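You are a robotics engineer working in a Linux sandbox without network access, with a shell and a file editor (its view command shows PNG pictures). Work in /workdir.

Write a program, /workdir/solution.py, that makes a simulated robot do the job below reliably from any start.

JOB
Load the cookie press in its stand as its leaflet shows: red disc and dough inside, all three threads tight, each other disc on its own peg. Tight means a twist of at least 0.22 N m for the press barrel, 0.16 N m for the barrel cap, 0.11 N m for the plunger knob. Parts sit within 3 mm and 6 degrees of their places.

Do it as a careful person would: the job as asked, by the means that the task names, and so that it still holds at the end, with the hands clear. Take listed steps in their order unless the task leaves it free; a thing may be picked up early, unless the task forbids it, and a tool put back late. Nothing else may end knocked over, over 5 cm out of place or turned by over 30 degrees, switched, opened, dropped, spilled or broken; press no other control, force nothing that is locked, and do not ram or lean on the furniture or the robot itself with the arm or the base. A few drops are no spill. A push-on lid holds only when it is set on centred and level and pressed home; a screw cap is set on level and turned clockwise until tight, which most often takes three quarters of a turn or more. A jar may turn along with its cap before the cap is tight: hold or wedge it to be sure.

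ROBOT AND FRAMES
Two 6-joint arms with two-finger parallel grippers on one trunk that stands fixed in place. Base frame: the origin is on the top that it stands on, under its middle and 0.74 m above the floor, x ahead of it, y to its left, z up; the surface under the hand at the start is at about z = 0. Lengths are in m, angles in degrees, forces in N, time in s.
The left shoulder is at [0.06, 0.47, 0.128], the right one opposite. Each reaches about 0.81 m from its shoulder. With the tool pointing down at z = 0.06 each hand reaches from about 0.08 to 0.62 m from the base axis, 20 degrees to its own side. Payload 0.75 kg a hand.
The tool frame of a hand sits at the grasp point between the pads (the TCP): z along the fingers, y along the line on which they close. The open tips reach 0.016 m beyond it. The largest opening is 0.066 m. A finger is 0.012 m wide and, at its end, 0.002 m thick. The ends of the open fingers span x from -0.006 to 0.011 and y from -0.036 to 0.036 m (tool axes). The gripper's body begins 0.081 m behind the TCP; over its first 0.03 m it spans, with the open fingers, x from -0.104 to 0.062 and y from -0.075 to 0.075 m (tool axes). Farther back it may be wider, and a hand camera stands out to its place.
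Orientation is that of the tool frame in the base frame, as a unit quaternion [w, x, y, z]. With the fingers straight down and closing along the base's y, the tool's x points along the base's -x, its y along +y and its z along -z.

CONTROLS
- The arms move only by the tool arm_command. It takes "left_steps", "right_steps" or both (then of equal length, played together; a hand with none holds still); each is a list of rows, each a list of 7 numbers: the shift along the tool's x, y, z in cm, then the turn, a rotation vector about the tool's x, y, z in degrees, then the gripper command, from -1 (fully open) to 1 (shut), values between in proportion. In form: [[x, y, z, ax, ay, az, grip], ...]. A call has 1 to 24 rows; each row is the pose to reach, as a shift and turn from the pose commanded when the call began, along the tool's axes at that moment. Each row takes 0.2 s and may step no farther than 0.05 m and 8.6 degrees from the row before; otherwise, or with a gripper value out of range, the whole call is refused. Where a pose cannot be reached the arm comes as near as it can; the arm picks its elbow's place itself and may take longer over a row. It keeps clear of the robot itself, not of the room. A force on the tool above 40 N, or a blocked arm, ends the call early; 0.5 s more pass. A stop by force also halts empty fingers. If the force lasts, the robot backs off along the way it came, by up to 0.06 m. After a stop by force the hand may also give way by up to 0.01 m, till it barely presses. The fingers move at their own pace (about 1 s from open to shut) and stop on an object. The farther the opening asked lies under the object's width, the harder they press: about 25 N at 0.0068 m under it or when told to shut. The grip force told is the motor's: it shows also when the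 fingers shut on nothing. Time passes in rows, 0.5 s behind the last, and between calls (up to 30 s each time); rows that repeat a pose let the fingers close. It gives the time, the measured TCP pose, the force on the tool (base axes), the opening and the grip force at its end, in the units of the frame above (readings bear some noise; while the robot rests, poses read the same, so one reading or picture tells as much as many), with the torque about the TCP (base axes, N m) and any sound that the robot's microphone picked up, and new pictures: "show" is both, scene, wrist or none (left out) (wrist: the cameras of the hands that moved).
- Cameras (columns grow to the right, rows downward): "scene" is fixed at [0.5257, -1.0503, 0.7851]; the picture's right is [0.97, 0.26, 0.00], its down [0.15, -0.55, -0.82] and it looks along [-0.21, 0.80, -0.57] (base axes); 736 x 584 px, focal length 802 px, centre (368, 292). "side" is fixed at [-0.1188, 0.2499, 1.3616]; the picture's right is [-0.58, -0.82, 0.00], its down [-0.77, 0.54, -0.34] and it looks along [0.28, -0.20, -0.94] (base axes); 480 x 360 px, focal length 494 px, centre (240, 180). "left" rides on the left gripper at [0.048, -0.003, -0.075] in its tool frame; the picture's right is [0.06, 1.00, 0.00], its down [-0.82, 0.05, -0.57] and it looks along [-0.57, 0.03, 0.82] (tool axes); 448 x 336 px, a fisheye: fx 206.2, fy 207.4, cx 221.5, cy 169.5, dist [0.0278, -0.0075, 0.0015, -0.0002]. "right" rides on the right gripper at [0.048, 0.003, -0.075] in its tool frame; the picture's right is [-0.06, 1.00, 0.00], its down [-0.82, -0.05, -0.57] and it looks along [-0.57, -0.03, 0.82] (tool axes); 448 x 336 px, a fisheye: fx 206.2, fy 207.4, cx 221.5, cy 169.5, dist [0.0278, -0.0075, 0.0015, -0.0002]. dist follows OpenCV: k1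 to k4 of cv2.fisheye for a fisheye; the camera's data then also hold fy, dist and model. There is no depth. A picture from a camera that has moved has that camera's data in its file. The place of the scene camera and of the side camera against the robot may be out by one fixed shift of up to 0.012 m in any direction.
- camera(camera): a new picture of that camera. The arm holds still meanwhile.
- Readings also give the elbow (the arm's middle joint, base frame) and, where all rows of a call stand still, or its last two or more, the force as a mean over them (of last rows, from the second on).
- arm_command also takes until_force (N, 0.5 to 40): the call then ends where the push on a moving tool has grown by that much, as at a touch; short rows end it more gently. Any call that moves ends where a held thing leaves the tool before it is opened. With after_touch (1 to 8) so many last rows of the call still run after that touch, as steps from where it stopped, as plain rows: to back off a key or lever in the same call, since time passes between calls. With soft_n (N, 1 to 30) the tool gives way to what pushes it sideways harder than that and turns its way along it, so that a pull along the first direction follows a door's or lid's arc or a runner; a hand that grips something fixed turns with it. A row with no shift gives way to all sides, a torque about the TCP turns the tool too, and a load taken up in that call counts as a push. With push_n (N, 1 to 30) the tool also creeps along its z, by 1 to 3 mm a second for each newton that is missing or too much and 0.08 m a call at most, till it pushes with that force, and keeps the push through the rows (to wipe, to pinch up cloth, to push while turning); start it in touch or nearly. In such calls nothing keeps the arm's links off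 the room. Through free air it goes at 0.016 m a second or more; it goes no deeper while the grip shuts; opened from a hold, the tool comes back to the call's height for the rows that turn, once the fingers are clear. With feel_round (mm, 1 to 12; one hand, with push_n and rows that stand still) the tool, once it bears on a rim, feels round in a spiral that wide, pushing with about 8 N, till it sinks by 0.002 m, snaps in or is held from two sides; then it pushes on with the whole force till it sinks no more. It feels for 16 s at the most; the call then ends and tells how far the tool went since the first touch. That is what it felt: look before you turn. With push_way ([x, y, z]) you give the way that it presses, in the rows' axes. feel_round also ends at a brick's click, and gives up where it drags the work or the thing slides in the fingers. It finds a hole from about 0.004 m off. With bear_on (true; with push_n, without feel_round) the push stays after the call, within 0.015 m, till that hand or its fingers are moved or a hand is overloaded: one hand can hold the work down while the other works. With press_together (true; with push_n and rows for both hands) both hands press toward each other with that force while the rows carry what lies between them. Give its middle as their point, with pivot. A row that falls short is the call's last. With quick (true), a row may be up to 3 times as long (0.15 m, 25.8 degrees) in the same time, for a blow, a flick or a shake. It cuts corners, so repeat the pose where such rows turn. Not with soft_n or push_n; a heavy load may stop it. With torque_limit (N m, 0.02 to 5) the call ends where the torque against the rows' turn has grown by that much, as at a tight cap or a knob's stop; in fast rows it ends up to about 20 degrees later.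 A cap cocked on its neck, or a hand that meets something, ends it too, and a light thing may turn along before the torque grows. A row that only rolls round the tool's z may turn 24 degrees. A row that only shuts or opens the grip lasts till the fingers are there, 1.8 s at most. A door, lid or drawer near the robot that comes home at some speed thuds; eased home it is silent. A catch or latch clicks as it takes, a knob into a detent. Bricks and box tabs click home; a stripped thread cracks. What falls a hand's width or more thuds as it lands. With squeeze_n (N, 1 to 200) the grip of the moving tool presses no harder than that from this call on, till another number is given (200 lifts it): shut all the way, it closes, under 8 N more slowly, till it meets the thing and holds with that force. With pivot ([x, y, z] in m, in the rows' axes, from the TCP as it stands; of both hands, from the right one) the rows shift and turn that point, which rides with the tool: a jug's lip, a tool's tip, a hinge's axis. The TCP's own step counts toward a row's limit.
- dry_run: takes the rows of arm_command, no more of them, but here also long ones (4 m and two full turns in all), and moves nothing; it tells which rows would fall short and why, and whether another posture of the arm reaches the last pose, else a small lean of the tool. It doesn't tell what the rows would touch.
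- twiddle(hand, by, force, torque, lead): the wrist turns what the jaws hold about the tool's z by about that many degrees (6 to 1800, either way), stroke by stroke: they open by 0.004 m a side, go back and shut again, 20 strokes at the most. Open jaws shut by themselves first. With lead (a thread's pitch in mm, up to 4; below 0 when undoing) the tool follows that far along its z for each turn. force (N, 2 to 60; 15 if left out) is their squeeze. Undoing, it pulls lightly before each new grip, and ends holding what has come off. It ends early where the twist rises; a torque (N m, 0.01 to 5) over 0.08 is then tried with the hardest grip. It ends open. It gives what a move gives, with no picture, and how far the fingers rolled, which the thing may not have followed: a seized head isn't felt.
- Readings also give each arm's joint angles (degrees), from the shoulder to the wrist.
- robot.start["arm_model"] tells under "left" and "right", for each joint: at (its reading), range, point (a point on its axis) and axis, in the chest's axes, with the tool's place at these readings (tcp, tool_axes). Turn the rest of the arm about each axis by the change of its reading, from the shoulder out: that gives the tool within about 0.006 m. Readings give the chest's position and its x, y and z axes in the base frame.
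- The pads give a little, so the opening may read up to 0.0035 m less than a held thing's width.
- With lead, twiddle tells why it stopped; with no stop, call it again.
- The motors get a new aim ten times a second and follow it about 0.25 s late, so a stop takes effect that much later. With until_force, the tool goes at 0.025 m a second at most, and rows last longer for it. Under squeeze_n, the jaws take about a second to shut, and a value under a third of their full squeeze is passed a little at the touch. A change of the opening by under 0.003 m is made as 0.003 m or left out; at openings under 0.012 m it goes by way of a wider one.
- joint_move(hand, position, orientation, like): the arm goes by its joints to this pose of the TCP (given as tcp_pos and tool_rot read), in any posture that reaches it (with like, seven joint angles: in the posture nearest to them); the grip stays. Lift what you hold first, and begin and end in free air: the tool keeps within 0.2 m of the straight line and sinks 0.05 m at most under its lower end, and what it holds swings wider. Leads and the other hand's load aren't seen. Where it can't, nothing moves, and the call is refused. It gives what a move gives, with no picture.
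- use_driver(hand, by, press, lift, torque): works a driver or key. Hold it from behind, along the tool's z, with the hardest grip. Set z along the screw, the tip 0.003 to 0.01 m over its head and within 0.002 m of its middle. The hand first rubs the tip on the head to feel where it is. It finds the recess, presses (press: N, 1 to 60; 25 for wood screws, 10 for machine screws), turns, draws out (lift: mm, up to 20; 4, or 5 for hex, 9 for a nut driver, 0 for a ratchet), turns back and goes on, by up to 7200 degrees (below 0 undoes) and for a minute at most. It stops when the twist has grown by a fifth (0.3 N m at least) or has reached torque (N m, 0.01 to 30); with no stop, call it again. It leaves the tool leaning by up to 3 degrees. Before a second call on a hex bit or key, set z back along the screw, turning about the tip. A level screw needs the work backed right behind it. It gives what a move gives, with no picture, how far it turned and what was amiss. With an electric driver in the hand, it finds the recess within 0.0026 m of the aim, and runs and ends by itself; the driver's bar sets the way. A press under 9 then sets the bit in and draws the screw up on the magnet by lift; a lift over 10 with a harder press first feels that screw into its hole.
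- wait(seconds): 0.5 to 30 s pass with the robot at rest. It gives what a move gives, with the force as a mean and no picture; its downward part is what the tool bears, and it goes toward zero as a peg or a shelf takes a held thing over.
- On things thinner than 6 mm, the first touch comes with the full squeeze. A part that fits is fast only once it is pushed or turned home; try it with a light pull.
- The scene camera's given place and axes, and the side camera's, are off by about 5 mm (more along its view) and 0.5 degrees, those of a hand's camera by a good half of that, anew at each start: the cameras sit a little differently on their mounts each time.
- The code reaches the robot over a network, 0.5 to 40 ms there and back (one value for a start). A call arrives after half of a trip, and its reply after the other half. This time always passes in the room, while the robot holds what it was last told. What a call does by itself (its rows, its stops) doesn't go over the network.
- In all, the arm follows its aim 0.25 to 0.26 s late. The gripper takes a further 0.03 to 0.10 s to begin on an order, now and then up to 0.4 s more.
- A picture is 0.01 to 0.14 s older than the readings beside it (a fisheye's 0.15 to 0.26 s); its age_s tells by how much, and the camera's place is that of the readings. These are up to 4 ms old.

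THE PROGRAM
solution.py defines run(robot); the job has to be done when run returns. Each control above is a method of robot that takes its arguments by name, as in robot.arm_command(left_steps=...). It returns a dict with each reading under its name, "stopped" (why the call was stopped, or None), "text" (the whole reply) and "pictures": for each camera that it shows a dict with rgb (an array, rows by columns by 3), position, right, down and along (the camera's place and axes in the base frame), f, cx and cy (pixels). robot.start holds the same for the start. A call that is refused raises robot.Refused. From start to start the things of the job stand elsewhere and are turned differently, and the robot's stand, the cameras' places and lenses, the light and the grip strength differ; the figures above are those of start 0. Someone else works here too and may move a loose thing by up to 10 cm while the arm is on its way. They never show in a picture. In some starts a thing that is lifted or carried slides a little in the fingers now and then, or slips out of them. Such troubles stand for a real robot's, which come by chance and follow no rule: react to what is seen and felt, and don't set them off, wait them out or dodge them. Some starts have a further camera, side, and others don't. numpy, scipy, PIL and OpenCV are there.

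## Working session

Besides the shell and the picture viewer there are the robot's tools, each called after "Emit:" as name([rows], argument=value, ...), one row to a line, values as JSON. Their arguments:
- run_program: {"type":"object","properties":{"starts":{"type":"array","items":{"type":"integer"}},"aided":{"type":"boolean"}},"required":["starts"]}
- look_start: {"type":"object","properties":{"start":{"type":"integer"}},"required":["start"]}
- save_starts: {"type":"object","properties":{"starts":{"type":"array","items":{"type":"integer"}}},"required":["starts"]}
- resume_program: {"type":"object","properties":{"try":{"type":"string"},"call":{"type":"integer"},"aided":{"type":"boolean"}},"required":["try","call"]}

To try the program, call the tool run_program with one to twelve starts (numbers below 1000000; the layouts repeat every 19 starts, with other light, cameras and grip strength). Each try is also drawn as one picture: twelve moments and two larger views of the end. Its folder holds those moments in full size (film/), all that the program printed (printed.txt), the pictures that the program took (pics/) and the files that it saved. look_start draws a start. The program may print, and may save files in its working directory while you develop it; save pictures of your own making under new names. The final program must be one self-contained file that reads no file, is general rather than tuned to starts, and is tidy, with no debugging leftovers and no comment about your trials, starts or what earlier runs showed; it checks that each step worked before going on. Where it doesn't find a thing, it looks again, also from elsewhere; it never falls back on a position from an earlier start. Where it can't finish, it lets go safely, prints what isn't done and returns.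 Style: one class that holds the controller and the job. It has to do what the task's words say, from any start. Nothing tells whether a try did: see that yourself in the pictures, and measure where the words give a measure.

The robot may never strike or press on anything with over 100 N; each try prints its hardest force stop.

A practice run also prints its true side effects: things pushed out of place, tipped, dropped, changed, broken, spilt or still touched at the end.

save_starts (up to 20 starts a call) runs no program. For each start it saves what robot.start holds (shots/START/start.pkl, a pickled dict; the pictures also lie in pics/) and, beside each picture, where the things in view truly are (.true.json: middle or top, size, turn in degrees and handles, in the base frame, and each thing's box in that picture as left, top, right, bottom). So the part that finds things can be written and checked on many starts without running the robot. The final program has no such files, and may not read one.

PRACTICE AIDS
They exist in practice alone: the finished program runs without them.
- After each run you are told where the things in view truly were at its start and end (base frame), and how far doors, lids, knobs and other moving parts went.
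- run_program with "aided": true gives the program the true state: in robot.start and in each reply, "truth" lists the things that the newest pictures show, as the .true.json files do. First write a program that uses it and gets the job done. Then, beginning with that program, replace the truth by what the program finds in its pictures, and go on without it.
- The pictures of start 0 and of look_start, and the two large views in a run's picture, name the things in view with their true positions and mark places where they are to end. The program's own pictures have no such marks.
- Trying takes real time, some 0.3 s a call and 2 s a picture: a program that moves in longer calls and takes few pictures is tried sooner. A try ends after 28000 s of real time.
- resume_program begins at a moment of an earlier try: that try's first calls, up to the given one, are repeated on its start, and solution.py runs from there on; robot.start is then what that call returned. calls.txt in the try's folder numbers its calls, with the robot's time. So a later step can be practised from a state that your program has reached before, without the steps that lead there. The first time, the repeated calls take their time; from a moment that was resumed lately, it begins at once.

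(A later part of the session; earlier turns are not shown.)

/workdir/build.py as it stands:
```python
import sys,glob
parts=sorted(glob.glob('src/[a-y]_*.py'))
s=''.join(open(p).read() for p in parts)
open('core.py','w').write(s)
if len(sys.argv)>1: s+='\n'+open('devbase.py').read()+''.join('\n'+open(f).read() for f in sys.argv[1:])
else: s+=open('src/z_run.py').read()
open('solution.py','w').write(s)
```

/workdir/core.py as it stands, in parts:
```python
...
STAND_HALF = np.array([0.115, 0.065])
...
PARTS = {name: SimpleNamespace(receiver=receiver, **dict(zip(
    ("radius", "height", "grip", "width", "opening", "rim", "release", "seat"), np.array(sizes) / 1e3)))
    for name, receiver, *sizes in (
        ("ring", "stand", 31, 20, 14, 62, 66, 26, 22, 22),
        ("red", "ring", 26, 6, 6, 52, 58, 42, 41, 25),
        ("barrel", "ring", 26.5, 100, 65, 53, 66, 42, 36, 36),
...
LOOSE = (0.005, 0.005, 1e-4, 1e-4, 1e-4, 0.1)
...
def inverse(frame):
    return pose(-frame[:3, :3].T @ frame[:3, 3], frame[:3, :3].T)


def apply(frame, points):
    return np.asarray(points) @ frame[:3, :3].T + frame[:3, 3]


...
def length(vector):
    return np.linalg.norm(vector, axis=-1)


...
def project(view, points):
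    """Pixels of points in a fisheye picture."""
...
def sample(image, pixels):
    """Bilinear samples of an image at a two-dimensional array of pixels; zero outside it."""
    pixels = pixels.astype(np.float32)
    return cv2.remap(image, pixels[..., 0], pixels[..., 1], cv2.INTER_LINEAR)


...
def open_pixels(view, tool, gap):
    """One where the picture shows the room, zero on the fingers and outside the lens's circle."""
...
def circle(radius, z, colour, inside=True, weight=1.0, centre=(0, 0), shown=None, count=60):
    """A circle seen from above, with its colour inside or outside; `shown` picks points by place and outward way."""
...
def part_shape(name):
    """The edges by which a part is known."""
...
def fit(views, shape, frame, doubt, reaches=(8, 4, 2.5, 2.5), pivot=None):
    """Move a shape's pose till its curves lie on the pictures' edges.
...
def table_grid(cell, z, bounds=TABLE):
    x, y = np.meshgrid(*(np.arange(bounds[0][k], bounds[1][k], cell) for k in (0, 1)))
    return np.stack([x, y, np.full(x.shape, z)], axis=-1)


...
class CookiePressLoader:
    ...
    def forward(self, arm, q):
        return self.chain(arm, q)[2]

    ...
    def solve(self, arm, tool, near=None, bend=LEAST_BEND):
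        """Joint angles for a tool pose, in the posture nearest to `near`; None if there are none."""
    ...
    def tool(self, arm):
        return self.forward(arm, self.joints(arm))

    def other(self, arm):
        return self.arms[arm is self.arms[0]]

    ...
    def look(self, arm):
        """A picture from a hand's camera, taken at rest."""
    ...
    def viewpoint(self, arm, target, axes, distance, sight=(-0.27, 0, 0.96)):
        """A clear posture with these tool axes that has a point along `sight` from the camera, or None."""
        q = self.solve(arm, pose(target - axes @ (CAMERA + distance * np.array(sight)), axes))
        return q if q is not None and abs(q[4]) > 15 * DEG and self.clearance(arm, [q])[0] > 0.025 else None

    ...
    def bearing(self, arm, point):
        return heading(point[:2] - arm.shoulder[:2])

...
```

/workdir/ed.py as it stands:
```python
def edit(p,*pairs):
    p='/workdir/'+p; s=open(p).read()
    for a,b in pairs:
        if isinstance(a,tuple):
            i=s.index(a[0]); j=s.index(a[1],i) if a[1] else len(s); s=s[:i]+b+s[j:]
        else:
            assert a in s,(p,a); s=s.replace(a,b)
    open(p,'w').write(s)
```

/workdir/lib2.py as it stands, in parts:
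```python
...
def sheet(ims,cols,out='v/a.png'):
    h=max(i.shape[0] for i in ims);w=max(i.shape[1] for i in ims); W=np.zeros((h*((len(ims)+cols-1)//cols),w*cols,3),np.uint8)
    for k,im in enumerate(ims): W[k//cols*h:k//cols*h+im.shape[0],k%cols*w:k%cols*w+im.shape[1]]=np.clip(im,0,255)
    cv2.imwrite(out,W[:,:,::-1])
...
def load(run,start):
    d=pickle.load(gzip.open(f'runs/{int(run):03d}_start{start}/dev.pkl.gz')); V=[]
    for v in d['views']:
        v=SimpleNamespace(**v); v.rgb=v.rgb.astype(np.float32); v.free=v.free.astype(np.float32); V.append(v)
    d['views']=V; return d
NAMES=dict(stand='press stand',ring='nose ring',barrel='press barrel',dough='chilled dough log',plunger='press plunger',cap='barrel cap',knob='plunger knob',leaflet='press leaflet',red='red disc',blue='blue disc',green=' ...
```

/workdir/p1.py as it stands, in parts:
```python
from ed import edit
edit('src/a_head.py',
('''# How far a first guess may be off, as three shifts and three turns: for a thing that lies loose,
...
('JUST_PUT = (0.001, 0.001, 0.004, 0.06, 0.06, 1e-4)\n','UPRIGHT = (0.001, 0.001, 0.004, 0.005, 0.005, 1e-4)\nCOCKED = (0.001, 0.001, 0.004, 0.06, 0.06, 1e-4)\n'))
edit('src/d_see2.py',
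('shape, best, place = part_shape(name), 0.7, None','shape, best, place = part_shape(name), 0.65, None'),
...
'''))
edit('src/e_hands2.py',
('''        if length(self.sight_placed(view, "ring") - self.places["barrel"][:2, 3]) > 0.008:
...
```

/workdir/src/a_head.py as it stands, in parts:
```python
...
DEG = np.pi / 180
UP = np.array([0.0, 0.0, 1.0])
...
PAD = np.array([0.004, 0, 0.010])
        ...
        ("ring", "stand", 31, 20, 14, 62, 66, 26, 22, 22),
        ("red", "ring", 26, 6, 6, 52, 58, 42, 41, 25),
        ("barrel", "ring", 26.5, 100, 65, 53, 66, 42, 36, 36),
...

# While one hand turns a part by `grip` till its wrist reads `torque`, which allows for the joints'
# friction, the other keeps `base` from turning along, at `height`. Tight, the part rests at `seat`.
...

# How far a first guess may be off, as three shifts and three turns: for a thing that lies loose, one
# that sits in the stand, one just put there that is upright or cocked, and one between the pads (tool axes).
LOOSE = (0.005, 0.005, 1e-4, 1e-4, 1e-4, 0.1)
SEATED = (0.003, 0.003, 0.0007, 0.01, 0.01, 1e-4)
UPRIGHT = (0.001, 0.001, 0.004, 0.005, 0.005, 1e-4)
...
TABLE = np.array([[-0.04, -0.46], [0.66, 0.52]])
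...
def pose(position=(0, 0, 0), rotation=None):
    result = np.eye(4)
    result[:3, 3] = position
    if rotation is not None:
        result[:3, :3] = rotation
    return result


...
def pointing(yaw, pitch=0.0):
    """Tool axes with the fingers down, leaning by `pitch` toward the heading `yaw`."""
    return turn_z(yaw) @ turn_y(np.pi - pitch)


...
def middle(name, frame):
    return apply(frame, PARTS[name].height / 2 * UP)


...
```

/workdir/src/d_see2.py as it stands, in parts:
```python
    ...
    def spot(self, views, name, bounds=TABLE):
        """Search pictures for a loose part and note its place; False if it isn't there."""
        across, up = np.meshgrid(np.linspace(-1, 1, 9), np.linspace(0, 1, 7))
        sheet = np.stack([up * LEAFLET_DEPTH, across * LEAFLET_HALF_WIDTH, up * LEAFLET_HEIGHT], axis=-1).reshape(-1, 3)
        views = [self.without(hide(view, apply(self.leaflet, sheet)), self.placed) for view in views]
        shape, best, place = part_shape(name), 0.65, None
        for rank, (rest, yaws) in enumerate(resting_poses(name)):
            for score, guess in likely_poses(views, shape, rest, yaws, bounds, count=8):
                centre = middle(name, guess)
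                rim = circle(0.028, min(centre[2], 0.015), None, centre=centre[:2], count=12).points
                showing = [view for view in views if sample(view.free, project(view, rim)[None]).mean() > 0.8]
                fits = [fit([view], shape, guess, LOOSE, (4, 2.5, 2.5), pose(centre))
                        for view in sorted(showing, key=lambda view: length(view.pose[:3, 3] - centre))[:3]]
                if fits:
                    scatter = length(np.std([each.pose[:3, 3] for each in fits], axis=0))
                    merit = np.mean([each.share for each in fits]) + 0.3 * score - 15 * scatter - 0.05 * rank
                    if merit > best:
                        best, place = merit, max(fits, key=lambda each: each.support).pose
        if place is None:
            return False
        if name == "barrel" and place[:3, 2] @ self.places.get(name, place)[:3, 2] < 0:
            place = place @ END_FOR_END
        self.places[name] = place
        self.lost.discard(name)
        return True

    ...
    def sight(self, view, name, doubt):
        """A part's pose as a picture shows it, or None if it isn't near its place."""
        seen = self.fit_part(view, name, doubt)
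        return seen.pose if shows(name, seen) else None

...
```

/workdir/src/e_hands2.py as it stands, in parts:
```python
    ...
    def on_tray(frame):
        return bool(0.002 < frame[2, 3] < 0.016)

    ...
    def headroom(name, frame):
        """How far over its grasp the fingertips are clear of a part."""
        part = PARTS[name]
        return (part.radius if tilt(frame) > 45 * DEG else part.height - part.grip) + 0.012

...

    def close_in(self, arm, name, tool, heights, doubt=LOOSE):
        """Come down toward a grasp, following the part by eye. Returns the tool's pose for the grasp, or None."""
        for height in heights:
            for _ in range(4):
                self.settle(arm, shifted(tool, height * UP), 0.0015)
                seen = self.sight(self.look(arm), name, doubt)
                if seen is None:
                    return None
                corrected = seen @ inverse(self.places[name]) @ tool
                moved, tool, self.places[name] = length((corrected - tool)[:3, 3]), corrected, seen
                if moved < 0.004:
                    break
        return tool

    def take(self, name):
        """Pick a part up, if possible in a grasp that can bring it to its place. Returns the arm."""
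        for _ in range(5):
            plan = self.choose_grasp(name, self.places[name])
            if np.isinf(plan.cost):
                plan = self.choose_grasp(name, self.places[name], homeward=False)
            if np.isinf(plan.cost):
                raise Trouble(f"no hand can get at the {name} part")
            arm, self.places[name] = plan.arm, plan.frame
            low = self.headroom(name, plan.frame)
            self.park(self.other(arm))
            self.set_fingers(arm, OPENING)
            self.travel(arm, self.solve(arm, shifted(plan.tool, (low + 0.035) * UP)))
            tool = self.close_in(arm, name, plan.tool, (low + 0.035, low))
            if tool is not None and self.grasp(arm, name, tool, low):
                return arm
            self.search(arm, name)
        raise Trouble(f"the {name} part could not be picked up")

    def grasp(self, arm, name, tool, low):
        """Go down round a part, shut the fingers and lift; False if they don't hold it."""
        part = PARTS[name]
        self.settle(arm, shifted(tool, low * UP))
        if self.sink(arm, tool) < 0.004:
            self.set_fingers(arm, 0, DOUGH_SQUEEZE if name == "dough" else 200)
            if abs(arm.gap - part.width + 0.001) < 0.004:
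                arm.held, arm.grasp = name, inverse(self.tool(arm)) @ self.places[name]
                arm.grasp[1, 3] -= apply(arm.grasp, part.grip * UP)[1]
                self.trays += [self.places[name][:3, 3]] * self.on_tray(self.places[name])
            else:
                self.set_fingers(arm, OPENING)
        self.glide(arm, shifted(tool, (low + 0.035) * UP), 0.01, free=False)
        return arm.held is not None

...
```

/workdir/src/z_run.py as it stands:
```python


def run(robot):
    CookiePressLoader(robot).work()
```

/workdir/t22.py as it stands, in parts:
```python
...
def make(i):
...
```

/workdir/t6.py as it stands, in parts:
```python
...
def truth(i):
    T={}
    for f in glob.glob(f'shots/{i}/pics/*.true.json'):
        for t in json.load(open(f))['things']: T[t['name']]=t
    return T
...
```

```bash
cd /workdir && ls runs | tail -20; grep -v "sight\|held\|stand \|moved" runs/055_start6/log.txt | tail -70 | cut -c1-260
```

```text
047_start0
048_start0
049_start0
050_start0
051_start0
052_start0
053_start0
054_start11
054_start7
054_start8
054_start9
055_start11
055_start16
055_start6
055_start8
056_start6
057_start6
058_start6
059_start6
060_start6
   [1391] stroke 100 False wind True Fz 7.8 Mz 0.07 gf 16.4 20.1  TRUTH knob [-0.7  1.1] z169 t0 y-29 | plunger [-0.7  1.1] z91 t0 y1
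   wind knob False M [9, 8, 4, 1, 4, 2, 2, 5, -1, -3, 1, 4, 4, 8, 3, 2, 0, 9, 6, 5, 5, 8, 6, 13, 7, 7] H [2, 4, 1, 3, -1] F [10, 12, 10, 14, 9, 10, 7, 6, 15]
   [1429] stroke 100 False wind True Fz 14.3 Mz 0.07 gf 18.7 19.9  TRUTH knob [-0.4  2.1] z169 t0 y-121 | plunger [-0.4  2.1] z91 t0 y-91
   wind knob False M [2, 3, 4, 7, 1, 7, 3, 9, 0, 1, 2, 1, 2, 2, -2, 1, 6, 8, 6, 6, 3, 3, 6, 7, -3, 3] H [3, 1, 2, 1, 4] F [8, 12, 15, 11, 10, 14, 5, 8, 11]
   [1467] stroke 100 False wind True Fz 11.7 Mz 0.03 gf 20.4 20.2  TRUTH knob [-0.4  2.1] z169 t0 y149 | plunger [-0.4  2.1] z91 t0 y179
   wind knob False M [8, 6, 5, 0, 5, 8, 3, 5, 1, 2, 3, 6, 5, 8, 6, 2, -3, 10, 6, 8, 4, 8, 6, 9, 7, 3] H [6, 4, -2, 6, 0] F [8, 11, 13, 12, 12, 14, 7, 8, 8]
   [1505] stroke 100 False wind True Fz 13.8 Mz 0.03 gf 19.5 19.8  TRUTH knob [-0.7  1.1] z169 t0 y59 | plunger [-0.7  1.1] z91 t0 y89
Trying again: the knob part does not come tight.
 plan screw knob 2.1 right lean 0 stroke 200 holder [-70.  22. 114.   0. -41.   0.] lean 85
   wind knob False M [8, 8, 12, 3, 6, 7, 10, 9, 3, 1, 3, 7, 4, 6, -2, 6, 7, 7, 10, 8, 4, 3, 5, 5, 8, 24] H [1, 3, 4, 7, 28] F [6, 10, 14, 14, 10, 12, 8, 9, 12]
   [1572] stroke 99 False wind True Fz 12.9 Mz 0.24 gf 16.5 19.9  TRUTH knob [0.6 1.8] z169 t0 y-29 | plunger [0.6 1.8] z91 t0 y1
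   wind knob False M [3, 4, -1, -3, 3, 2, 1, 4, 1, 0, 2, 2, 5, 3, 8, 10, 1, 9, 7, 8, 5, 3, 8, 9, 5, 1] H [3, 3, 3, 5, 2] F [13, 11, 16, 10, 14, 10, 14, 10, 14]
   [1610] stroke 100 False wind True Fz 9.6 Mz 0.01 gf 19.9 20.3  TRUTH knob [-0.4  2.1] z169 t0 y-120 | plunger [-0.4  2.1] z91 t0 y-90
   wind knob False M [4, 3, 3, 8, 1, 4, 3, 4, 8, 2, 6, 1, 9, 9, 10, 5, 7, 7, 6, 9, 2, 5, 8, 5, 10, 7] H [6, 1, 1, 7, 1] F [9, 12, 12, 12, 11, 14, 12, 9, 7]
   [1648] stroke 99 False wind True Fz 10.6 Mz 0.07 gf 17.3 20.0  TRUTH knob [-1.6  1.4] z169 t0 y151 | plunger [-1.6  1.4] z91 t0 y-179
   wind knob False M [2, 7, 3, -1, 2, 5, 0, 3, 0, -2, 6, 1, 5, 10, 7, 7, 3, 3, 3, 11, 9, 3, 7, 1, 11, 6] H [8, 3, 8, 5, 5] F [11, 12, 15, 12, 14, 10, 12, 8, 13]
   [1686] stroke 100 False wind True Fz 13.1 Mz 0.06 gf 17.1 19.8  TRUTH knob [-1.6  1.4] z169 t0 y61 | plunger [-1.6  1.4] z91 t0 y91
   wind knob False M [7, 4, 4, 3, 2, 3, 3, 8, 2, 4, -1, 7, 3, 1, 5, 5, 4, 8, 9, 11, 4, 5, 7, 9, 8, 4] H [3, 4, 10, -3, 1] F [6, 11, 14, 12, 10, 13, 8, 9, 14]
   [1726] stroke 100 False wind True Fz 14.1 Mz 0.04 gf 20.0 20.5  TRUTH knob [-0.4  2.1] z169 t0 y-30 | plunger [-0.4  2.1] z91 t0 y-1
Trying again: the knob part does not come tight.
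 plan screw knob 2.07 right lean 0 stroke 200 holder [-70.  22. 113.   0. -40.   0.] lean 85
   wind knob False M [1, 9, 12, 4, 6, 4, 5, 8, 4, 7, 4, 2, 6, 0, 3, 8, 7, 9, 8, 6, 7, 12, 13, 14, 10, 7] H [7, 7, 9, 3, 4] F [4, 9, 10, 11, 13, 9, 14, 13, 14]
   [1789] stroke 99 False wind True Fz 12.4 Mz 0.07 gf 19.8 19.8  TRUTH knob [-0.4  0.9] z169 t0 y-121 | plunger [-0.4  0.9] z91 t0 y-91
   wind knob False M [2, 1, 2, 5, 5, 5, 12, 10, 12, -1, 9, 9, 3, 5, 7, 11, 17, 12, 7, 6, 7, 12, 10, 14, 5, 3] H [5, 8, 10, 7, 2] F [5, 11, 17, 15, 18, 17, 16, 10, 12]
   [1827] stroke 99 False wind True Fz 16.3 Mz 0.03 gf 19.4 19.9  TRUTH knob [-1.1  2.1] z169 t0 y151 | plunger [-1.1  2.1] z91 t0 y-179
   wind knob False M [1, 10, 9, 7, 9, 14, 8, 4, 6, 6, 9, 11, 6, 2, 3, 10, 12, 8, 5, -2, 5, 4, 9, 7, 4, 12] H [3, 3, 2, 3, 7] F [11, 14, 16, 16, 17, 16, 14, 11, 10]
   [1865] stroke 99 False wind True Fz 9.9 Mz 0.12 gf 20.0 20.2  TRUTH knob [-0.4  0.9] z169 t0 y60 | plunger [-0.4  0.9] z91 t0 y90
   wind knob False M [14, 10, 10, 7, 11, 11, 9, 6, 4, 7, 9, 6, 0, 1, 2, 6, 7, 10, 1, 4, 4, 3, 13, 8, 4, 11] H [0, 8, 4, 6, 11] F [8, 13, 15, 15, 17, 16, 15, 8, 14]
   [1903] stroke 99 False wind True Fz 11.4 Mz 0.11 gf 19.6 19.9  TRUTH knob [-0.1  1.9] z169 t0 y-30 | plunger [-0.1  1.9] z91 t0 y0
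   wind knob False M [10, 13, 7, 5, 13, 10, 5, -1, 6, 7, 9, 1, 2, 8, 4, 7, 13, 5, 5, 1, 10, 8, 15, 6, 10, 35] H [5, 3, 4, 5, 32] F [8, 11, 15, 15, 15, 13, 14, 13, 10]
   [1941] stroke 98 False wind True Fz 11.1 Mz 0.35 gf 19.9 20.2  TRUTH knob [-0.1  1.9] z169 t0 y-121 | plunger [-0.1  1.9] z91 t0 y-91
Trying again: the knob part does not come tight.
 plan screw knob 2.1 right lean 0 stroke 200 holder [-70.  22. 114.   0. -41.   0.] lean 85
   wind knob False M [6, 7, 9, 4, 3, 4, 4, 6, 4, 3, 3, 7, 10, 7, 3, 1, 8, 13, 3, 6, 3, 3, 6, 8, 4, 15] H [5, 5, 6, 7, 21] F [9, 12, 11, 11, 14, 10, 6, 7, 9]
   [2001] stroke 99 False wind True Fz 7.9 Mz 0.15 gf 19.5 19.6  TRUTH knob [-0.1  1.9] z169 t0 y151 | plunger [-0.1  1.9] z91 t0 y-179
   wind knob False M [5, 7, 4, -1, 6, 6, 3, 7, 2, 5, 3, 0, 2, 9, 9, 4, 4, 6, 7, 8, 0, 7, 5, 3, 5, 5] H [1, 4, 1, 1, 0] F [10, 11, 12, 10, 14, 10, 10, 10, 8]
   [2039] stroke 100 False wind True Fz 12.7 Mz 0.05 gf 17.1 20.1  TRUTH knob [-1.1  2.1] z169 t0 y61 | plunger [-1.1  2.1] z91 t0 y91
   wind knob False M [5, 8, 7, 3, 4, 3, 7, 4, 5, 6, 3, 6, 7, 8, 3, 6, 3, 2, 8, 4, 2, 7, 8, 5, -2, 7] H [2, 1, 4, 3, 2] F [6, 10, 12, 15, 14, 15, 11, 9, 12]
   [2077] stroke 100 False wind True Fz 8.0 Mz 0.07 gf 17.1 20.0  TRUTH knob [-1.1  2.1] z169 t0 y-30 | plunger [-1.1  2.1] z91 t0 y0
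   wind knob False M [0, 2, 2, 6, 4, 2, 4, 1, 5, 4, 3, 2, 5, 5, 5, 2, 5, 5, 10, 6, 10, 7, 6, 9, 9, 4] H [5, 6, 0, 6, 5] F [9, 11, 13, 11, 10, 12, 7, 9, 10]
   [2115] stroke 99 False wind True Fz 8.6 Mz 0.04 gf 20.0 20.2  TRUTH knob [-1.6  0.2] z169 t0 y-120 | plunger [-1.6  0.2] z91 t0 y-90
   wind knob False M [7, 2, 13, 8, 4, 4, 4, 5, 9, 6, 4, 3, 5, 6, 11, 5, 5, 1, -2, 5, 7, 4, 6, 5, 9, 0] H [4, -4, 5, 5, 2] F [2, 13, 14, 11, 12, 10, 9, 8, 9]
   [2153] stroke 100 False wind True Fz 11.0 Mz 0.0 gf 18.1 19.8  TRUTH knob [-1.4  1.2] z169 t0 y150 | plunger [-1.4  1.2] z91 t0 y180
Trying again: the knob part does not come tight.
 plan screw knob 2.07 right lean 0 stroke 200 holder [-70.  22. 114.   0. -41.   0.] lean 85
   wind knob False M [8, 6, 12, 8, 7, 2, 9, 10, 5, 6, 7, 4, 6, 2, 0, 3, 7, -1, 10, 6, 3, 7, 3, 7, 8, 6] H [2, 6, 4, 1, 3] F [4, 5, 9, 8, 7, 12, 9, 7, 12]
   [2216] stroke 100 False wind True Fz 13.8 Mz 0.06 gf 18.8 19.8  TRUTH knob [-1.1  2.1] z169 t0 y59 | plunger [-1.1  2.1] z91 t0 y89
   wind knob False M [7, -1, 7, 9, 1, 8, 9, 5, 3, 2, 8, 2, 6, -2, 11, 8, 8, 9, 10, 3, 6, 8, 8, 7, 3, 14] H [7, 8, 5, 4, 14] F [9, 13, 15, 11, 15, 8, 8, 8, 11]
   [2254] stroke 99 False wind True Fz 11.0 Mz 0.14 gf 18.7 20.3  TRUTH knob [-2.3  1.4] z169 t0 y-29 | plunger [-2.3  1.4] z91 t0 y1
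   wind knob False M [4, 5, 4, 4, 3, 1, 7, 6, 5, 5, 7, 6, 4, 3, 5, -3, 5, 9, 0, 6, 5, 5, 2, 8, 7, 1] H [3, 2, 8, 4, -2] F [5, 10, 12, 12, 9, 13, 6, 9, 14]
   [2292] stroke 100 False wind True Fz 13.3 Mz 0.01 gf 18.5 20.0  TRUTH knob [-1.4  1.2] z169 t0 y-120 | plunger [-1.4  1.2] z91 t0 y-90
   wind knob False M [4, 6, 7, 4, 3, 2, 2, 8, 1, 3, 2, 8, 5, 3, 7, 3, 9, 4, 11, 7, 5, 9, 8, 5, 7, 2] H [4, 5, 3, 2, -3] F [6, 9, 14, 10, 10, 11, 12, 8, 13]
   [2330] stroke 100 False wind True Fz 9.0 Mz 0.02 gf 16.9 20.1  TRUTH knob [-1.4  1.2] z169 t0 y150 | plunger [-1.4  1.2] z91 t0 y-180
   wind knob False M [5, 5, 7, 4, 1, 5, 4, 4, 4, 4, 0, 3, 3, 7, 4, 11, 10, 2, 9, 10, 8, 2, 5, 9, 7, 7] H [4, 3, 6, 5, 5] F [6, 9, 14, 14, 10, 10, 12, 13, 13]
   [2368] stroke 100 False wind True Fz 8.0 Mz 0.07 gf 17.0 19.5  TRUTH knob [-1.6  0.2] z169 t0 y62 | plunger [-1.6  0.2] z91 t0 y92
Trying again: the knob part does not come tight.
 plan screw knob 2.1 right lean 0 stroke 200 holder [-70.  22. 114.   0. -41.   0.] lean 85
   wind knob False M [4, 9, 11, 9, 9, 1, -1, 10, 11, 4, 2, 2, 3, 7, 7, 6, 1, 2, 7, 12, 6, 7, 8, 8, 6, 4] H [0, 3, 4, 7, 2] F [6, 10, 12, 12, 11, 14, 6, 13, 14]
   [2430] stroke 100 False wind True Fz 9.7 Mz 0.04 gf 18.6 20.1  TRUTH knob [-1.4  1.2] z169 t0 y-31 | plunger [-1.4  1.2] z91 t0 y-1
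   wind knob False M [7, 4, 1, -4, 3, 4, 6, 4, 7, 1, 1, 7, 9, 9, 5, 7, 8, -1, 9, 7, 8, 6, 4, 11, 4, 2] H [5, 4, 5, 3, 2] F [10, 12, 14, 10, 10, 10, 7, 7, 10]
   [2468] stroke 100 False wind True Fz 13.8 Mz 0.02 gf 20.0 20.2  TRUTH knob [-1.4  1.2] z169 t0 y-121 | plunger [-1.4  1.2] z91 t0 y-91
   wind knob False M [3, 8, 6, 4, 8, 6, 4, 5, 4, 3, 4, 3, -2, 9, 7, 8, 4, 9, 9, 7, 13, 9, 14, 15, 7, 10] H [11, 7, 6, 1, 7] F [5, 9, 12, 11, 14, 14, 12, 13, 7]
   [2506] stroke 99 False wind True Fz 11.6 Mz 0.1 gf 19.5 20.4  TRUTH knob [-0.2  0.7] z169 t0 y151 | plunger [-0.2  0.7] z91 t0 y-179
   wind knob False M [-1, 6, 7, 14, 16, 2, 12, 13, 9, 7, 12, 16, 16, 11, 10, 9, 10, 12, 8, 7, 5, 9, 5, 6, 11, 6] H [10, 1, 6, 9, 5] F [7, 14, 13, 17, 15, 16, 17, 15, 12]
   [2544] stroke 99 False wind True Fz 13.7 Mz 0.06 gf 19.1 20.7  TRUTH knob [-0.2  0.7] z169 t0 y61 | plunger [-0.2  0.7] z91 t0 y91
   wind knob False M [6, 9, 6, 8, 9, 16, 14, 8, 5, 6, 9, 16, 10, 8, 5, 6, 14, 10, 5, 3, 8, 12, 11, 7, 11, 9] H [6, 9, 8, 0, 8] F [7, 14, 15, 16, 16, 16, 16, 12, 6]
   [2582] stroke 99 False wind True Fz 12.8 Mz 0.09 gf 20.0 19.8  TRUTH knob [-1.1  0.9] z169 t0 y-30 | plunger [-1.1  0.9] z91 t0 y0
Giving up: the knob part does not come tight.
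Not done: place the blue part, place the green part, place the yellow part, tighten the knob part.
  TRUTH ring [-0.4 -0.3] z22 t0 y-8 | red [-0.7 -1.3] z25 t0 y-108 | barrel [-0.4 -0.3] z31 t0 y20 | dough [0.1 1.6] z31 t0 y96 | plunger [-1.1  0.9] z91 t0 y0 | cap [-0.4 -0.3] z119 t0 y63 | knob [-1.1  0.9] z169 t0 y-30
```

```bash
cd /workdir && grep -n "red" runs/055_start8/log.txt | head -20 | cut -c1-230; echo; grep -n "red" runs/055_start11/log.txt | head -24 | cut -c1-230; ls runs/055_start8 runs/055_start11; cat t43.py
```

```text
2: survey missing [] ring:6 red:4 barrel:4 dough:6 plunger:5 cap:5 knob:4 blue:3 green:5 yellow:4
21: plan red 0.08 right lean 0
22:   [195] sight red 1.00/61 1.00/61 err [-2.6  1.1 -0.1] tilt 0.0
23:   [198] sight red 1.00/61 1.00/61 err [-2.5  1.1 -0.1] tilt 0.0
24:   [204] held red 1.00/61 1.00/53 change [-0.3 -1.2 -0.5] 2.0 err [-3.   1.7  0. ] foot 61.0 tilt 1.9 0 F [-0.4, 0.4, -2.8]
27:   [215] held red 0.88/163 1.00/53 change [ 0.3 -0.1  0.1] 0.9 err [-2.6  1.1 -0.3] foot 52.7 tilt 1.0 2 F [-0.2, 0.2, 0.5]
29:   [227] held red 0.94/80 0.98/53 change [-0.2  0.3 -0.1] 2.8 err [-2.9  1.8 -0.4] foot 41.6 tilt 2.3 1 F [-1.9, -2.7, 14.2]
31:   [232] seated? red True [1.15, 0.11, 0.08]
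32:  TRUTH ring [-0.4 -0.1] z22 t0 y58 | red [ 0.8 -2. ] z22 t24 y-71
33:== checkpoint red call 233 t=291.5
124:  TRUTH ring [-0.4 -0.1] z22 t0 y58 | red [ 0.8 -2. ] z22 t24 y-71

2: survey missing [] ring:2 red:4 barrel:3 dough:3 plunger:3 cap:2 knob:3 blue:3 green:4 yellow:4
16: plan red 0.03 right lean 0
17:   [169] sight red 1.00/61 1.00/61 err [ 1.3  3.  -0.1] tilt 0.0
18:   [172] sight red 1.00/61 1.00/61 err [ 1.6  3.1 -0.2] tilt 0.0
19:   [180] held red 1.00/61 1.00/52 change [-0.1 -0.5  0.1] 1.7 err [ 2.1  3.3 -0.7] foot 62.3 tilt 1.7 0 F [0.6, -0.1, -1.2]
22:   [191] held red 0.89/161 1.00/50 change [ 0.3 -0.2 -0.7] 0.9 err [ 0.1  2.4 -0.7] foot 52.3 tilt 0.9 2 F [0.3, 2.6, -0.1]
24:   [202] held red 0.93/66 1.00/51 change [-0.1 -0.2 -0.1] 0.9 err [-0.2  1.7 -0.3] foot 42.7 tilt 0.1 3 F [-1.1, -0.3, 14.0]
26:   [210] seated? red True [1.21, 0.08, -0.01]
27:  TRUTH ring [0. 0.] z22 t0 y145 | red [0. 0.] z25 t0 y-57
28:== checkpoint red call 211 t=249.2
62:  TRUTH ring [ 1.  -0.2] z22 t0 y143 | red [-0.   0.8] z25 t0 y-58 | barrel [ 1.  -0.2] z36 t0 y112
82:  TRUTH ring [-0.  -0.2] z22 t0 y137 | red [-0.  -0.2] z25 t0 y-64 | barrel [-0.  -0.2] z31 t0 y-77
95:  TRUTH ring [-0.  -0.2] z22 t0 y137 | red [-0.  -0.2] z25 t0 y-64 | barrel [-0.  -0.2] z31 t0 y-77 | dough [ 0.  -1.2] z31 t0 y-86
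108:  TRUTH ring [ 0.  -1.2] z22 t0 y137 | red [-1.  -0.2] z25 t0 y-64 | barrel [ 0.  -1.2] z31 t0 y-78 | dough [-1.  -2.2] z31 t0 y-87 | plunger [-1.  -1.2] z91 t0 y155
124:  TRUTH ring [-1.  -0.2] z22 t0 y137 | red [-1.  -0.2] z25 t0 y-64 | barrel [-1.  -0.2] z31 t0 y-78 | dough [-2.  -2.2] z31 t0 y-87 | plunger [-0.  -0.2] z91 t0 y155 | cap [-1.  -0.2] z124 t0 y-85
136:  TRUTH ring [-0.   0.8] z22 t0 y135 | red [-0.   1.8] z25 t0 y-66 | barrel [-0.   0.8] z31 t0 y-80 | dough [-1.  -1.2] z31 t0 y-89 | plunger [1.  0.8] z91 t0 y153 | cap [-0.   0.8] z119 t0 y97
153:  TRUTH ring [-0.   0.8] z22 t0 y135 | red [-1.   1.8] z25 t0 y-66 | barrel [-0.   0.8] z31 t0 y-81 | dough [-2.  -1.2] z31 t0 y-89 | plunger [-1.   0.8] z91 t0 y153 | cap [-0.   0.8] z119 t0 y96 | knob [-1.   0.8] z177 t0 y91
346:  TRUTH ring [-1.1  0.6] z22 t0 y110 | red [-1.1  1.6] z25 t0 y-99 | barrel [-1.1  0.6] z31 t0 y-107 | dough [-3.  -0.5] z31 t0 y25 | plunger [-1.  -0.4] z91 t0 y-29 | cap [-1.1  0.6] z119 t0 y70 | knob [-1.  -0.4] z169 t0 y-9
runs/055_start11:
calls.txt
ck_barrel.pkl
ck_barrel_tight.pkl
ck_cal.pkl
ck_cap.pkl
ck_cap_tight.pkl
ck_dough.pkl
ck_knob.pkl
ck_plunger.pkl
ck_red.pkl
ck_ring.pkl
ck_survey.pkl
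dev.pkl.gz
film
film.png
log.txt
pics
printed.txt
solution.py

runs/055_start8:
calls.txt
ck_cal.pkl
ck_red.pkl
ck_ring.pkl
ck_survey.pkl
dev.pkl.gz
film
film.png
log.txt
pics
printed.txt
solution.py
from lib2 import *
import time
def survey_views(run,start):
    d=load(run,start); V=[v for v in d['views'] if not getattr(v,'places',None)]
    return d,V[-12:]
if __name__=='__main__':
  for a in sys.argv[1:]:
    run,start=a.split('.'); d,V=survey_views(run,start); c=CookiePressLoader.__new__(CookiePressLoader); c.places={}; c.placed=[]; c.lost=set(); T=V[-1].truth; t0=time.time()
    guesses = likely_poses(V, leaflet_shape, pose(), np.arange(-14, 15, 2) * DEG, LEAFLET_AREA, 0.004)
    c.leaflet = max([fit(V, leaflet_shape, g, (0.01, 0.02, 1e-4, 1e-4, 1e-4, 0.05)) for _, g in guesses], key=lambda e: e.support).pose
    out=[]
    for n in PARTS:
        ok=c.spot(V,n); e=(middle(n,c.places[n])-T[NAMES[n]]['centre'])*1e3 if ok else None
        out.append(f'{n}:'+(f'{length(e[:2]):.0f}/{e[2]:.0f}' if ok else 'MISSING')+f'({c.merit:.2f})')
    print(a,' '.join(out),f'{time.time()-t0:.0f}s',flush=True)
```

```bash
cd /workdir && cat > t53.py <<'EOF'
from lib2 import *
import collections
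R=collections.defaultdict(list)
for run,s in((55,8),(55,16),(55,6),(55,11),(54,7),(54,9),(54,8),(54,11)):
    d=load(run,s)
    for v in d['views']:
        n=getattr(v,'tag',None)
        if n in PARTS and v.held is None and v.stand is not None and not (np.abs(apply(inverse(v.stand), v.places[n][:3, 3])[:2]) < STAND_HALF).all():
            F=v.places[n]; t=v.truth[NAMES[n]]
            r=[max((fit([v],part_shape(n),F,dd,re) for re in((5,2.5,2.5),(14,8,4,2.5,2.5))),key=lambda e:e.support) for dd in(LOOSE,(.005,.005,.001,1e-4,1e-4,.1))]
            if len(R[n,run,s])<3: R[n,run,s].append(f"{r[0].share:.2f}>{r[1].share:.2f} dz{(r[1].pose-F)[2,3]*1e3:.1f} dxy{length((r[1].pose-r[0].pose)[:2,3])*1e3:.1f}")
for k in sorted(R): print(*k,' | '.join(R[k]))
EOF
python3 build.py && python3 t53.py
```

```text
barrel 54 7 1.00>1.00 dz1.2 dxy0.1 | 1.00>1.00 dz0.9 dxy0.2
barrel 54 9 1.00>1.00 dz-1.8 dxy0.1 | 1.00>1.00 dz-1.5 dxy0.1 | 1.00>1.00 dz-0.8 dxy0.1
barrel 55 6 1.00>1.00 dz-0.9 dxy0.0 | 1.00>1.00 dz-0.8 dxy0.1 | 1.00>1.00 dz-0.3 dxy0.0
barrel 55 8 0.64>1.00 dz-3.6 dxy4.8 | 0.62>1.00 dz-3.8 dxy4.8 | 0.64>1.00 dz-3.8 dxy6.0
barrel 55 11 1.00>1.00 dz-0.8 dxy0.0 | 1.00>1.00 dz-0.2 dxy0.0 | 1.00>1.00 dz-0.8 dxy0.1
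barrel 55 16 1.00>1.00 dz-0.1 dxy0.0 | 1.00>1.00 dz0.0 dxy0.0 | 1.00>1.00 dz-0.8 dxy0.1
blue 54 9 1.00>1.00 dz-0.6 dxy0.2 | 1.00>1.00 dz-0.8 dxy0.2 | 1.00>1.00 dz-0.4 dxy0.2
cap 54 9 1.00>1.00 dz-0.7 dxy0.3 | 0.95>0.95 dz-0.4 dxy0.2 | 1.00>1.00 dz-1.4 dxy0.5
cap 55 6 0.99>1.00 dz-1.6 dxy0.9 | 0.97>1.00 dz-1.2 dxy0.8
cap 55 11 0.99>1.00 dz-1.9 dxy0.6 | 0.98>1.00 dz-1.3 dxy0.4
dough 54 7 1.00>1.00 dz2.4 dxy1.0 | 0.93>1.00 dz2.4 dxy0.9 | 0.56>0.98 dz2.8 dxy0.9
dough 54 9 1.00>1.00 dz-1.0 dxy0.4 | 1.00>1.00 dz-0.0 dxy0.0
dough 55 6 0.97>1.00 dz-1.8 dxy0.5 | 0.99>1.00 dz-1.0 dxy0.4 | 1.00>1.00 dz-0.6 dxy0.1
dough 55 11 1.00>1.00 dz-1.5 dxy0.4 | 1.00>1.00 dz-0.5 dxy0.2
green 54 9 1.00>1.00 dz-0.8 dxy0.2 | 1.00>1.00 dz-0.6 dxy0.2
knob 54 9 0.84>0.90 dz-1.6 dxy0.9 | 0.80>0.87 dz-1.3 dxy0.9 | 0.84>0.95 dz-1.2 dxy1.0
knob 55 6 0.92>0.92 dz-0.2 dxy0.2 | 0.93>0.93 dz0.1 dxy0.1
knob 55 11 1.00>1.00 dz-0.8 dxy0.5 | 0.98>0.98 dz-0.6 dxy0.6
plunger 54 7 0.65>0.71 dz-2.7 dxy1.2 | 0.66>0.73 dz-3.3 dxy2.2
plunger 54 9 0.81>0.81 dz-0.5 dxy0.4 | 0.90>0.89 dz-0.6 dxy0.4 | 0.76>0.78 dz-1.1 dxy1.2
plunger 55 6 0.86>0.89 dz-1.2 dxy0.8 | 0.82>0.84 dz-1.4 dxy0.8
plunger 55 11 0.85>0.91 dz-1.4 dxy0.4 | 0.78>0.77 dz-1.0 dxy0.3
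red 54 7 1.00>1.00 dz-1.5 dxy0.7 | 1.00>1.00 dz-1.0 dxy0.6
red 54 9 1.00>1.00 dz-1.1 dxy0.3 | 1.00>1.00 dz-1.0 dxy0.3 | 1.00>1.00 dz-0.9 dxy0.3
red 55 6 1.00>1.00 dz-1.5 dxy0.3 | 1.00>1.00 dz-1.1 dxy0.4
red 55 8 1.00>1.00 dz-0.6 dxy0.1 | 1.00>1.00 dz-0.2 dxy0.1
red 55 11 1.00>1.00 dz-0.8 dxy0.2 | 1.00>1.00 dz-0.7 dxy0.2
red 55 16 0.98>1.00 dz-2.2 dxy0.4 | 0.91>1.00 dz-1.9 dxy0.4
ring 54 7 0.93>0.88 dz0.8 dxy0.1 | 0.84>0.77 dz1.1 dxy0.2
ring 54 8 0.77>0.77 dz0.8 dxy0.5 | 0.68>0.80 dz-1.1 dxy1.3 | 0.81>0.83 dz1.0 dxy0.7
ring 54 9 0.83>0.81 dz0.9 dxy0.1 | 0.75>0.74 dz0.1 dxy0.0 | 0.81>0.82 dz0.5 dxy0.0
ring 54 11 0.75>0.82 dz-0.7 dxy0.1 | 0.67>0.80 dz-1.7 dxy0.4 | 0.78>0.78 dz0.0 dxy0.0
ring 55 6 0.88>0.89 dz1.8 dxy0.5 | 0.84>0.73 dz1.0 dxy0.1
ring 55 8 0.78>0.81 dz0.8 dxy0.6 | 0.70>0.80 dz-0.9 dxy1.1
ring 55 11 0.73>0.75 dz-0.2 dxy0.0 | 0.68>0.81 dz-1.8 dxy0.4
ring 55 16 0.01>0.01 dz0.1 dxy1.0 | 0.87>0.94 dz1.4 dxy0.5 | 0.85>0.89 dz0.7 dxy0.3
yellow 54 9 1.00>1.00 dz-1.6 dxy0.3 | 1.00>1.00 dz-1.2 dxy0.4
```

```bash
cd /workdir && python3 - <<'EOF'
from ed import edit
edit('src/a_head.py',
 ('("red", "ring", 26, 6, 6, 52,','("red", "ring", 26, 6, 8, 52,'),
 (('# While one hand turns a part by','# How far a first guess'),'''# While one hand turns a part by `grip` till a mean of its wrist's `readings` is `torque`, which allows for
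# the joints' friction, the other keeps `base` from turning along, at `height`. Tight, the part rests at `seat`.
THREADS = {
    "barrel": SimpleNamespace(grip=0.085, turns=1.5, seat=0.031, torque=0.33, readings=3, base="ring", height=0.038,
                              pad=PAD, leans=(45, 55, 65)),
    "cap": SimpleNamespace(grip=0.009, turns=1.5, seat=0.119, torque=0.3, readings=3, base="barrel", height=0.085,
                           pad=PAD, leans=(70, 78, 85)),
    "knob": SimpleNamespace(grip=0.021, turns=6.0, seat=0.170, torque=0.055, readings=8, base="plunger", height=0.151,
                            pad=PAD - 0.004 * UP, leans=(85, -85))}
RUNNING_TORQUE = 0.33

'''),
 (('# How far a first guess','SEATED ='),'''# How far a first guess may be off, as three shifts and three turns: for a thing that lies loose, seen from afar or
# from near, one that sits in the stand, one just put there that is upright or cocked, and one between the pads (tool axes).
AFAR = (0.005, 0.005, 1e-4, 1e-4, 1e-4, 0.1)
NEAR = (0.005, 0.005, 0.001, 1e-4, 1e-4, 0.1)
'''))
edit('src/d_see2.py',('guess, LOOSE,','guess, AFAR,'))
edit('src/e_hands2.py',
 ('def close_in(self, arm, name, tool, heights, doubt=LOOSE):','def close_in(self, arm, name, tool, heights):'),
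 ('self.sight(self.look(arm), name, doubt)','self.sight(self.look(arm), name, NEAR)'),
 ('''                self.trays += [self.places[name][:3, 3]] * self.on_tray(self.places[name])
''',''),
 ('''            low = self.headroom(name, plan.frame)
''','''            if self.on_tray(plan.frame):
                self.trays.append(plan.frame[:3, 3])
            low = self.headroom(name, plan.frame)
'''))
EOF
python3 build.py
cat > t54.py <<'EOF'
from t22 import *
d=load(55,8); V={a:[v for v in d['views'] if v.arm==a][-1] for a in('left','right')}
def views(c,targets):
    out=[]
    for arm in c.arms:
        o=c.other(arm); o.read=c.solve(o,pose(o.shoulder+(0.22,-0.06*o.side,0.14),pointing(-15*DEG*o.side)))
        for x,y in targets:
            t=np.array([x,y*arm.side,0]); yaw=c.bearing(arm,t); q=None
            for aside,pitch,dist in product((0,30,-30,60,-60),(0,10,20,30,40,50),(.32,.36)):
                q=c.viewpoint(arm,t,pointing(yaw+aside*DEG,pitch*DEG),dist)
                if q is not None: break
            if q is None: print('none',arm.name,x,y); continue
            v=SimpleNamespace(**vars(V[arm.name])); v.tool=c.forward(arm,q); v.pose=v.tool@v.seat; v.margin=3; v.free=open_pixels(v,v.tool,.066); out.append(v)
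            if VERB: print(arm.name,x,y,aside,pitch,dist,(q/DEG).round())
    return out
VERB=True
c=make(0); c.places={}; c.leaflet=None
P=np.array([middle(n,F) for i in range(19) for n,F in make(i).places.items()])
ims=[]
for T in ([(0.56, 0), (0.5, 0.1), (0.5, 0.3), (0.3, 0.3), (0.3, 0.1), (0.1, 0.1)],[(0.56, 0), (0.5, 0.1), (0.5, 0.3), (0.3, 0.3), (0.3, 0.1), (0.1, 0.1),(.06,.27)]):
    W=views(c,T); g=table_grid(.002,.015); 
    cov=sum((cv2.erode((sample(v.free,project(v,g))>.99).astype(np.uint8),np.ones((25,25))))*(length(g-v.pose[:3,3])<.42) for v in W)
    im=np.repeat(np.clip(cov*70,0,255).astype(np.uint8)[...,None],3,-1).copy()
    for p in P: cv2.circle(im,tuple(((p[:2]-TABLE[0])/.002).astype(int)),2,(255,0,0),-1)
    ims.append(im)
sheet(ims,2)
EOF
python3 t54.py
```

```text
left 0.56 0 0 20 0.32 [-43.  31.  52.  -0.  77.   0.]
left 0.5 0.1 0 10 0.32 [-40.  21.  63.   0.  86.  -0.]
left 0.5 0.3 0 0 0.32 [-21.  15.  69.   0.  96.  -0.]
left 0.3 0.3 0 0 0.32 [-35. -20. 109.  -0.  90.   0.]
left 0.3 0.1 0 0 0.32 [-57.   8.  79.   0.  93.   0.]
left 0.1 0.1 0 0 0.32 [-84.  -5.  95.   0.  90.  -0.]
right 0.56 0 0 20 0.32 [43. 31. 52.  0. 77. -0.]
right 0.5 0.1 0 10 0.32 [40. 21. 63. -0. 86.  0.]
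right 0.5 0.3 0 0 0.32 [21. 15. 69. -0. 96.  0.]
right 0.3 0.3 0 0 0.32 [ 35. -20. 109.   0.  90.  -0.]
right 0.3 0.1 0 0 0.32 [57.  8. 78. -0. 93. -0.]
right 0.1 0.1 0 0 0.32 [84. -5. 95. -0. 90. -0.]
left 0.56 0 0 20 0.32 [-43.  31.  52.  -0.  77.   0.]
left 0.5 0.1 0 10 0.32 [-40.  21.  63.   0.  86.  -0.]
left 0.5 0.3 0 0 0.32 [-21.  15.  69.   0.  96.  -0.]
left 0.3 0.3 0 0 0.32 [-35. -20. 109.  -0.  90.   0.]
left 0.3 0.1 0 0 0.32 [-57.   8.  79.   0.  93.   0.]
left 0.1 0.1 0 0 0.32 [-84.  -5.  95.   0.  90.  -0.]
left 0.06 0.27 30 20 0.36 [-169.  -49.  129.   20.  107. -104.]
right 0.56 0 0 20 0.32 [43. 31. 52.  0. 77. -0.]
right 0.5 0.1 0 10 0.32 [40. 21. 63. -0. 86.  0.]
right 0.5 0.3 0 0 0.32 [21. 15. 69. -0. 96.  0.]
right 0.3 0.3 0 0 0.32 [ 35. -20. 109.   0.  90.  -0.]
right 0.3 0.1 0 0 0.32 [57.  8. 78. -0. 93. -0.]
right 0.1 0.1 0 0 0.32 [84. -5. 95. -0. 90. -0.]
right 0.06 0.27 30 20 0.36 [  11.  -49.  129.   20.  107. -104.]
```

View /workdir/v/a.png

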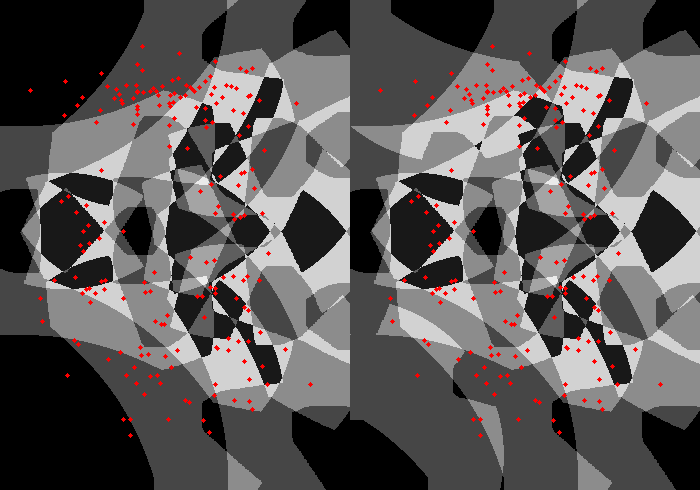

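```bash
cd /workdir && sed -i 's/product((0,30,-30,60,-60),(0,10,20,30,40,50),(.32,.36))/product((0,30,-30,60,-60),PIT,(.32,.36))/; s/cov\*70/cov.astype(int)*50/' t54.py && python3 - <<'EOF'
s=open('/workdir/t54.py').read()
i=s.index('for T in'); 
s=s[:i]+'''B=[(0.56, 0), (0.5, 0.1), (0.5, 0.3), (0.3, 0.3), (0.3, 0.1), (0.1, 0.1)]
PIT=(0,10,20,30,40,50,-10,-20,-30)
for T in (B+[(.1,.28)],B+[(.15,.3)],B+[(.15,.36)]):
    VERB=False; W=views(c,T[:-1]); VERB=True; W+=views(c,T[-1:]); g=table_grid(.002,.015); 
    cov=sum((cv2.erode((sample(v.free,project(v,g))>.99).astype(np.uint8),np.ones((25,25))))*(length(g-v.pose[:3,3])<.42) for v in W)
    im=np.repeat(np.clip(cov.astype(int)*50,0,255).astype(np.uint8)[...,None],3,-1).copy()
    for p in P: cv2.circle(im,tuple(((p[:2]-TABLE[0])/.002).astype(int)),2,(255,0,0),-1)
    ims.append(im)
sheet(ims,3)
'''
open('/workdir/t54.py','w').write(s)
EOF
python3 t54.py
```

```text
left 0.1 0.28 0 -20 0.32 [-78. -10. 103.   0. 107.   0.]
right 0.1 0.28 0 -20 0.32 [ 78. -10. 103.  -0. 107.  -0.]
left 0.15 0.3 0 -20 0.32 [-62. -10. 103.   0. 107.  -0.]
right 0.15 0.3 0 -20 0.32 [ 62. -10. 103.  -0. 107.  -0.]
left 0.15 0.36 0 -30 0.32 [-51.  -6. 104.  -0. 112.  -0.]
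right 0.15 0.36 0 -30 0.32 [ 51.  -6. 104.  -0. 112.  -0.]
```

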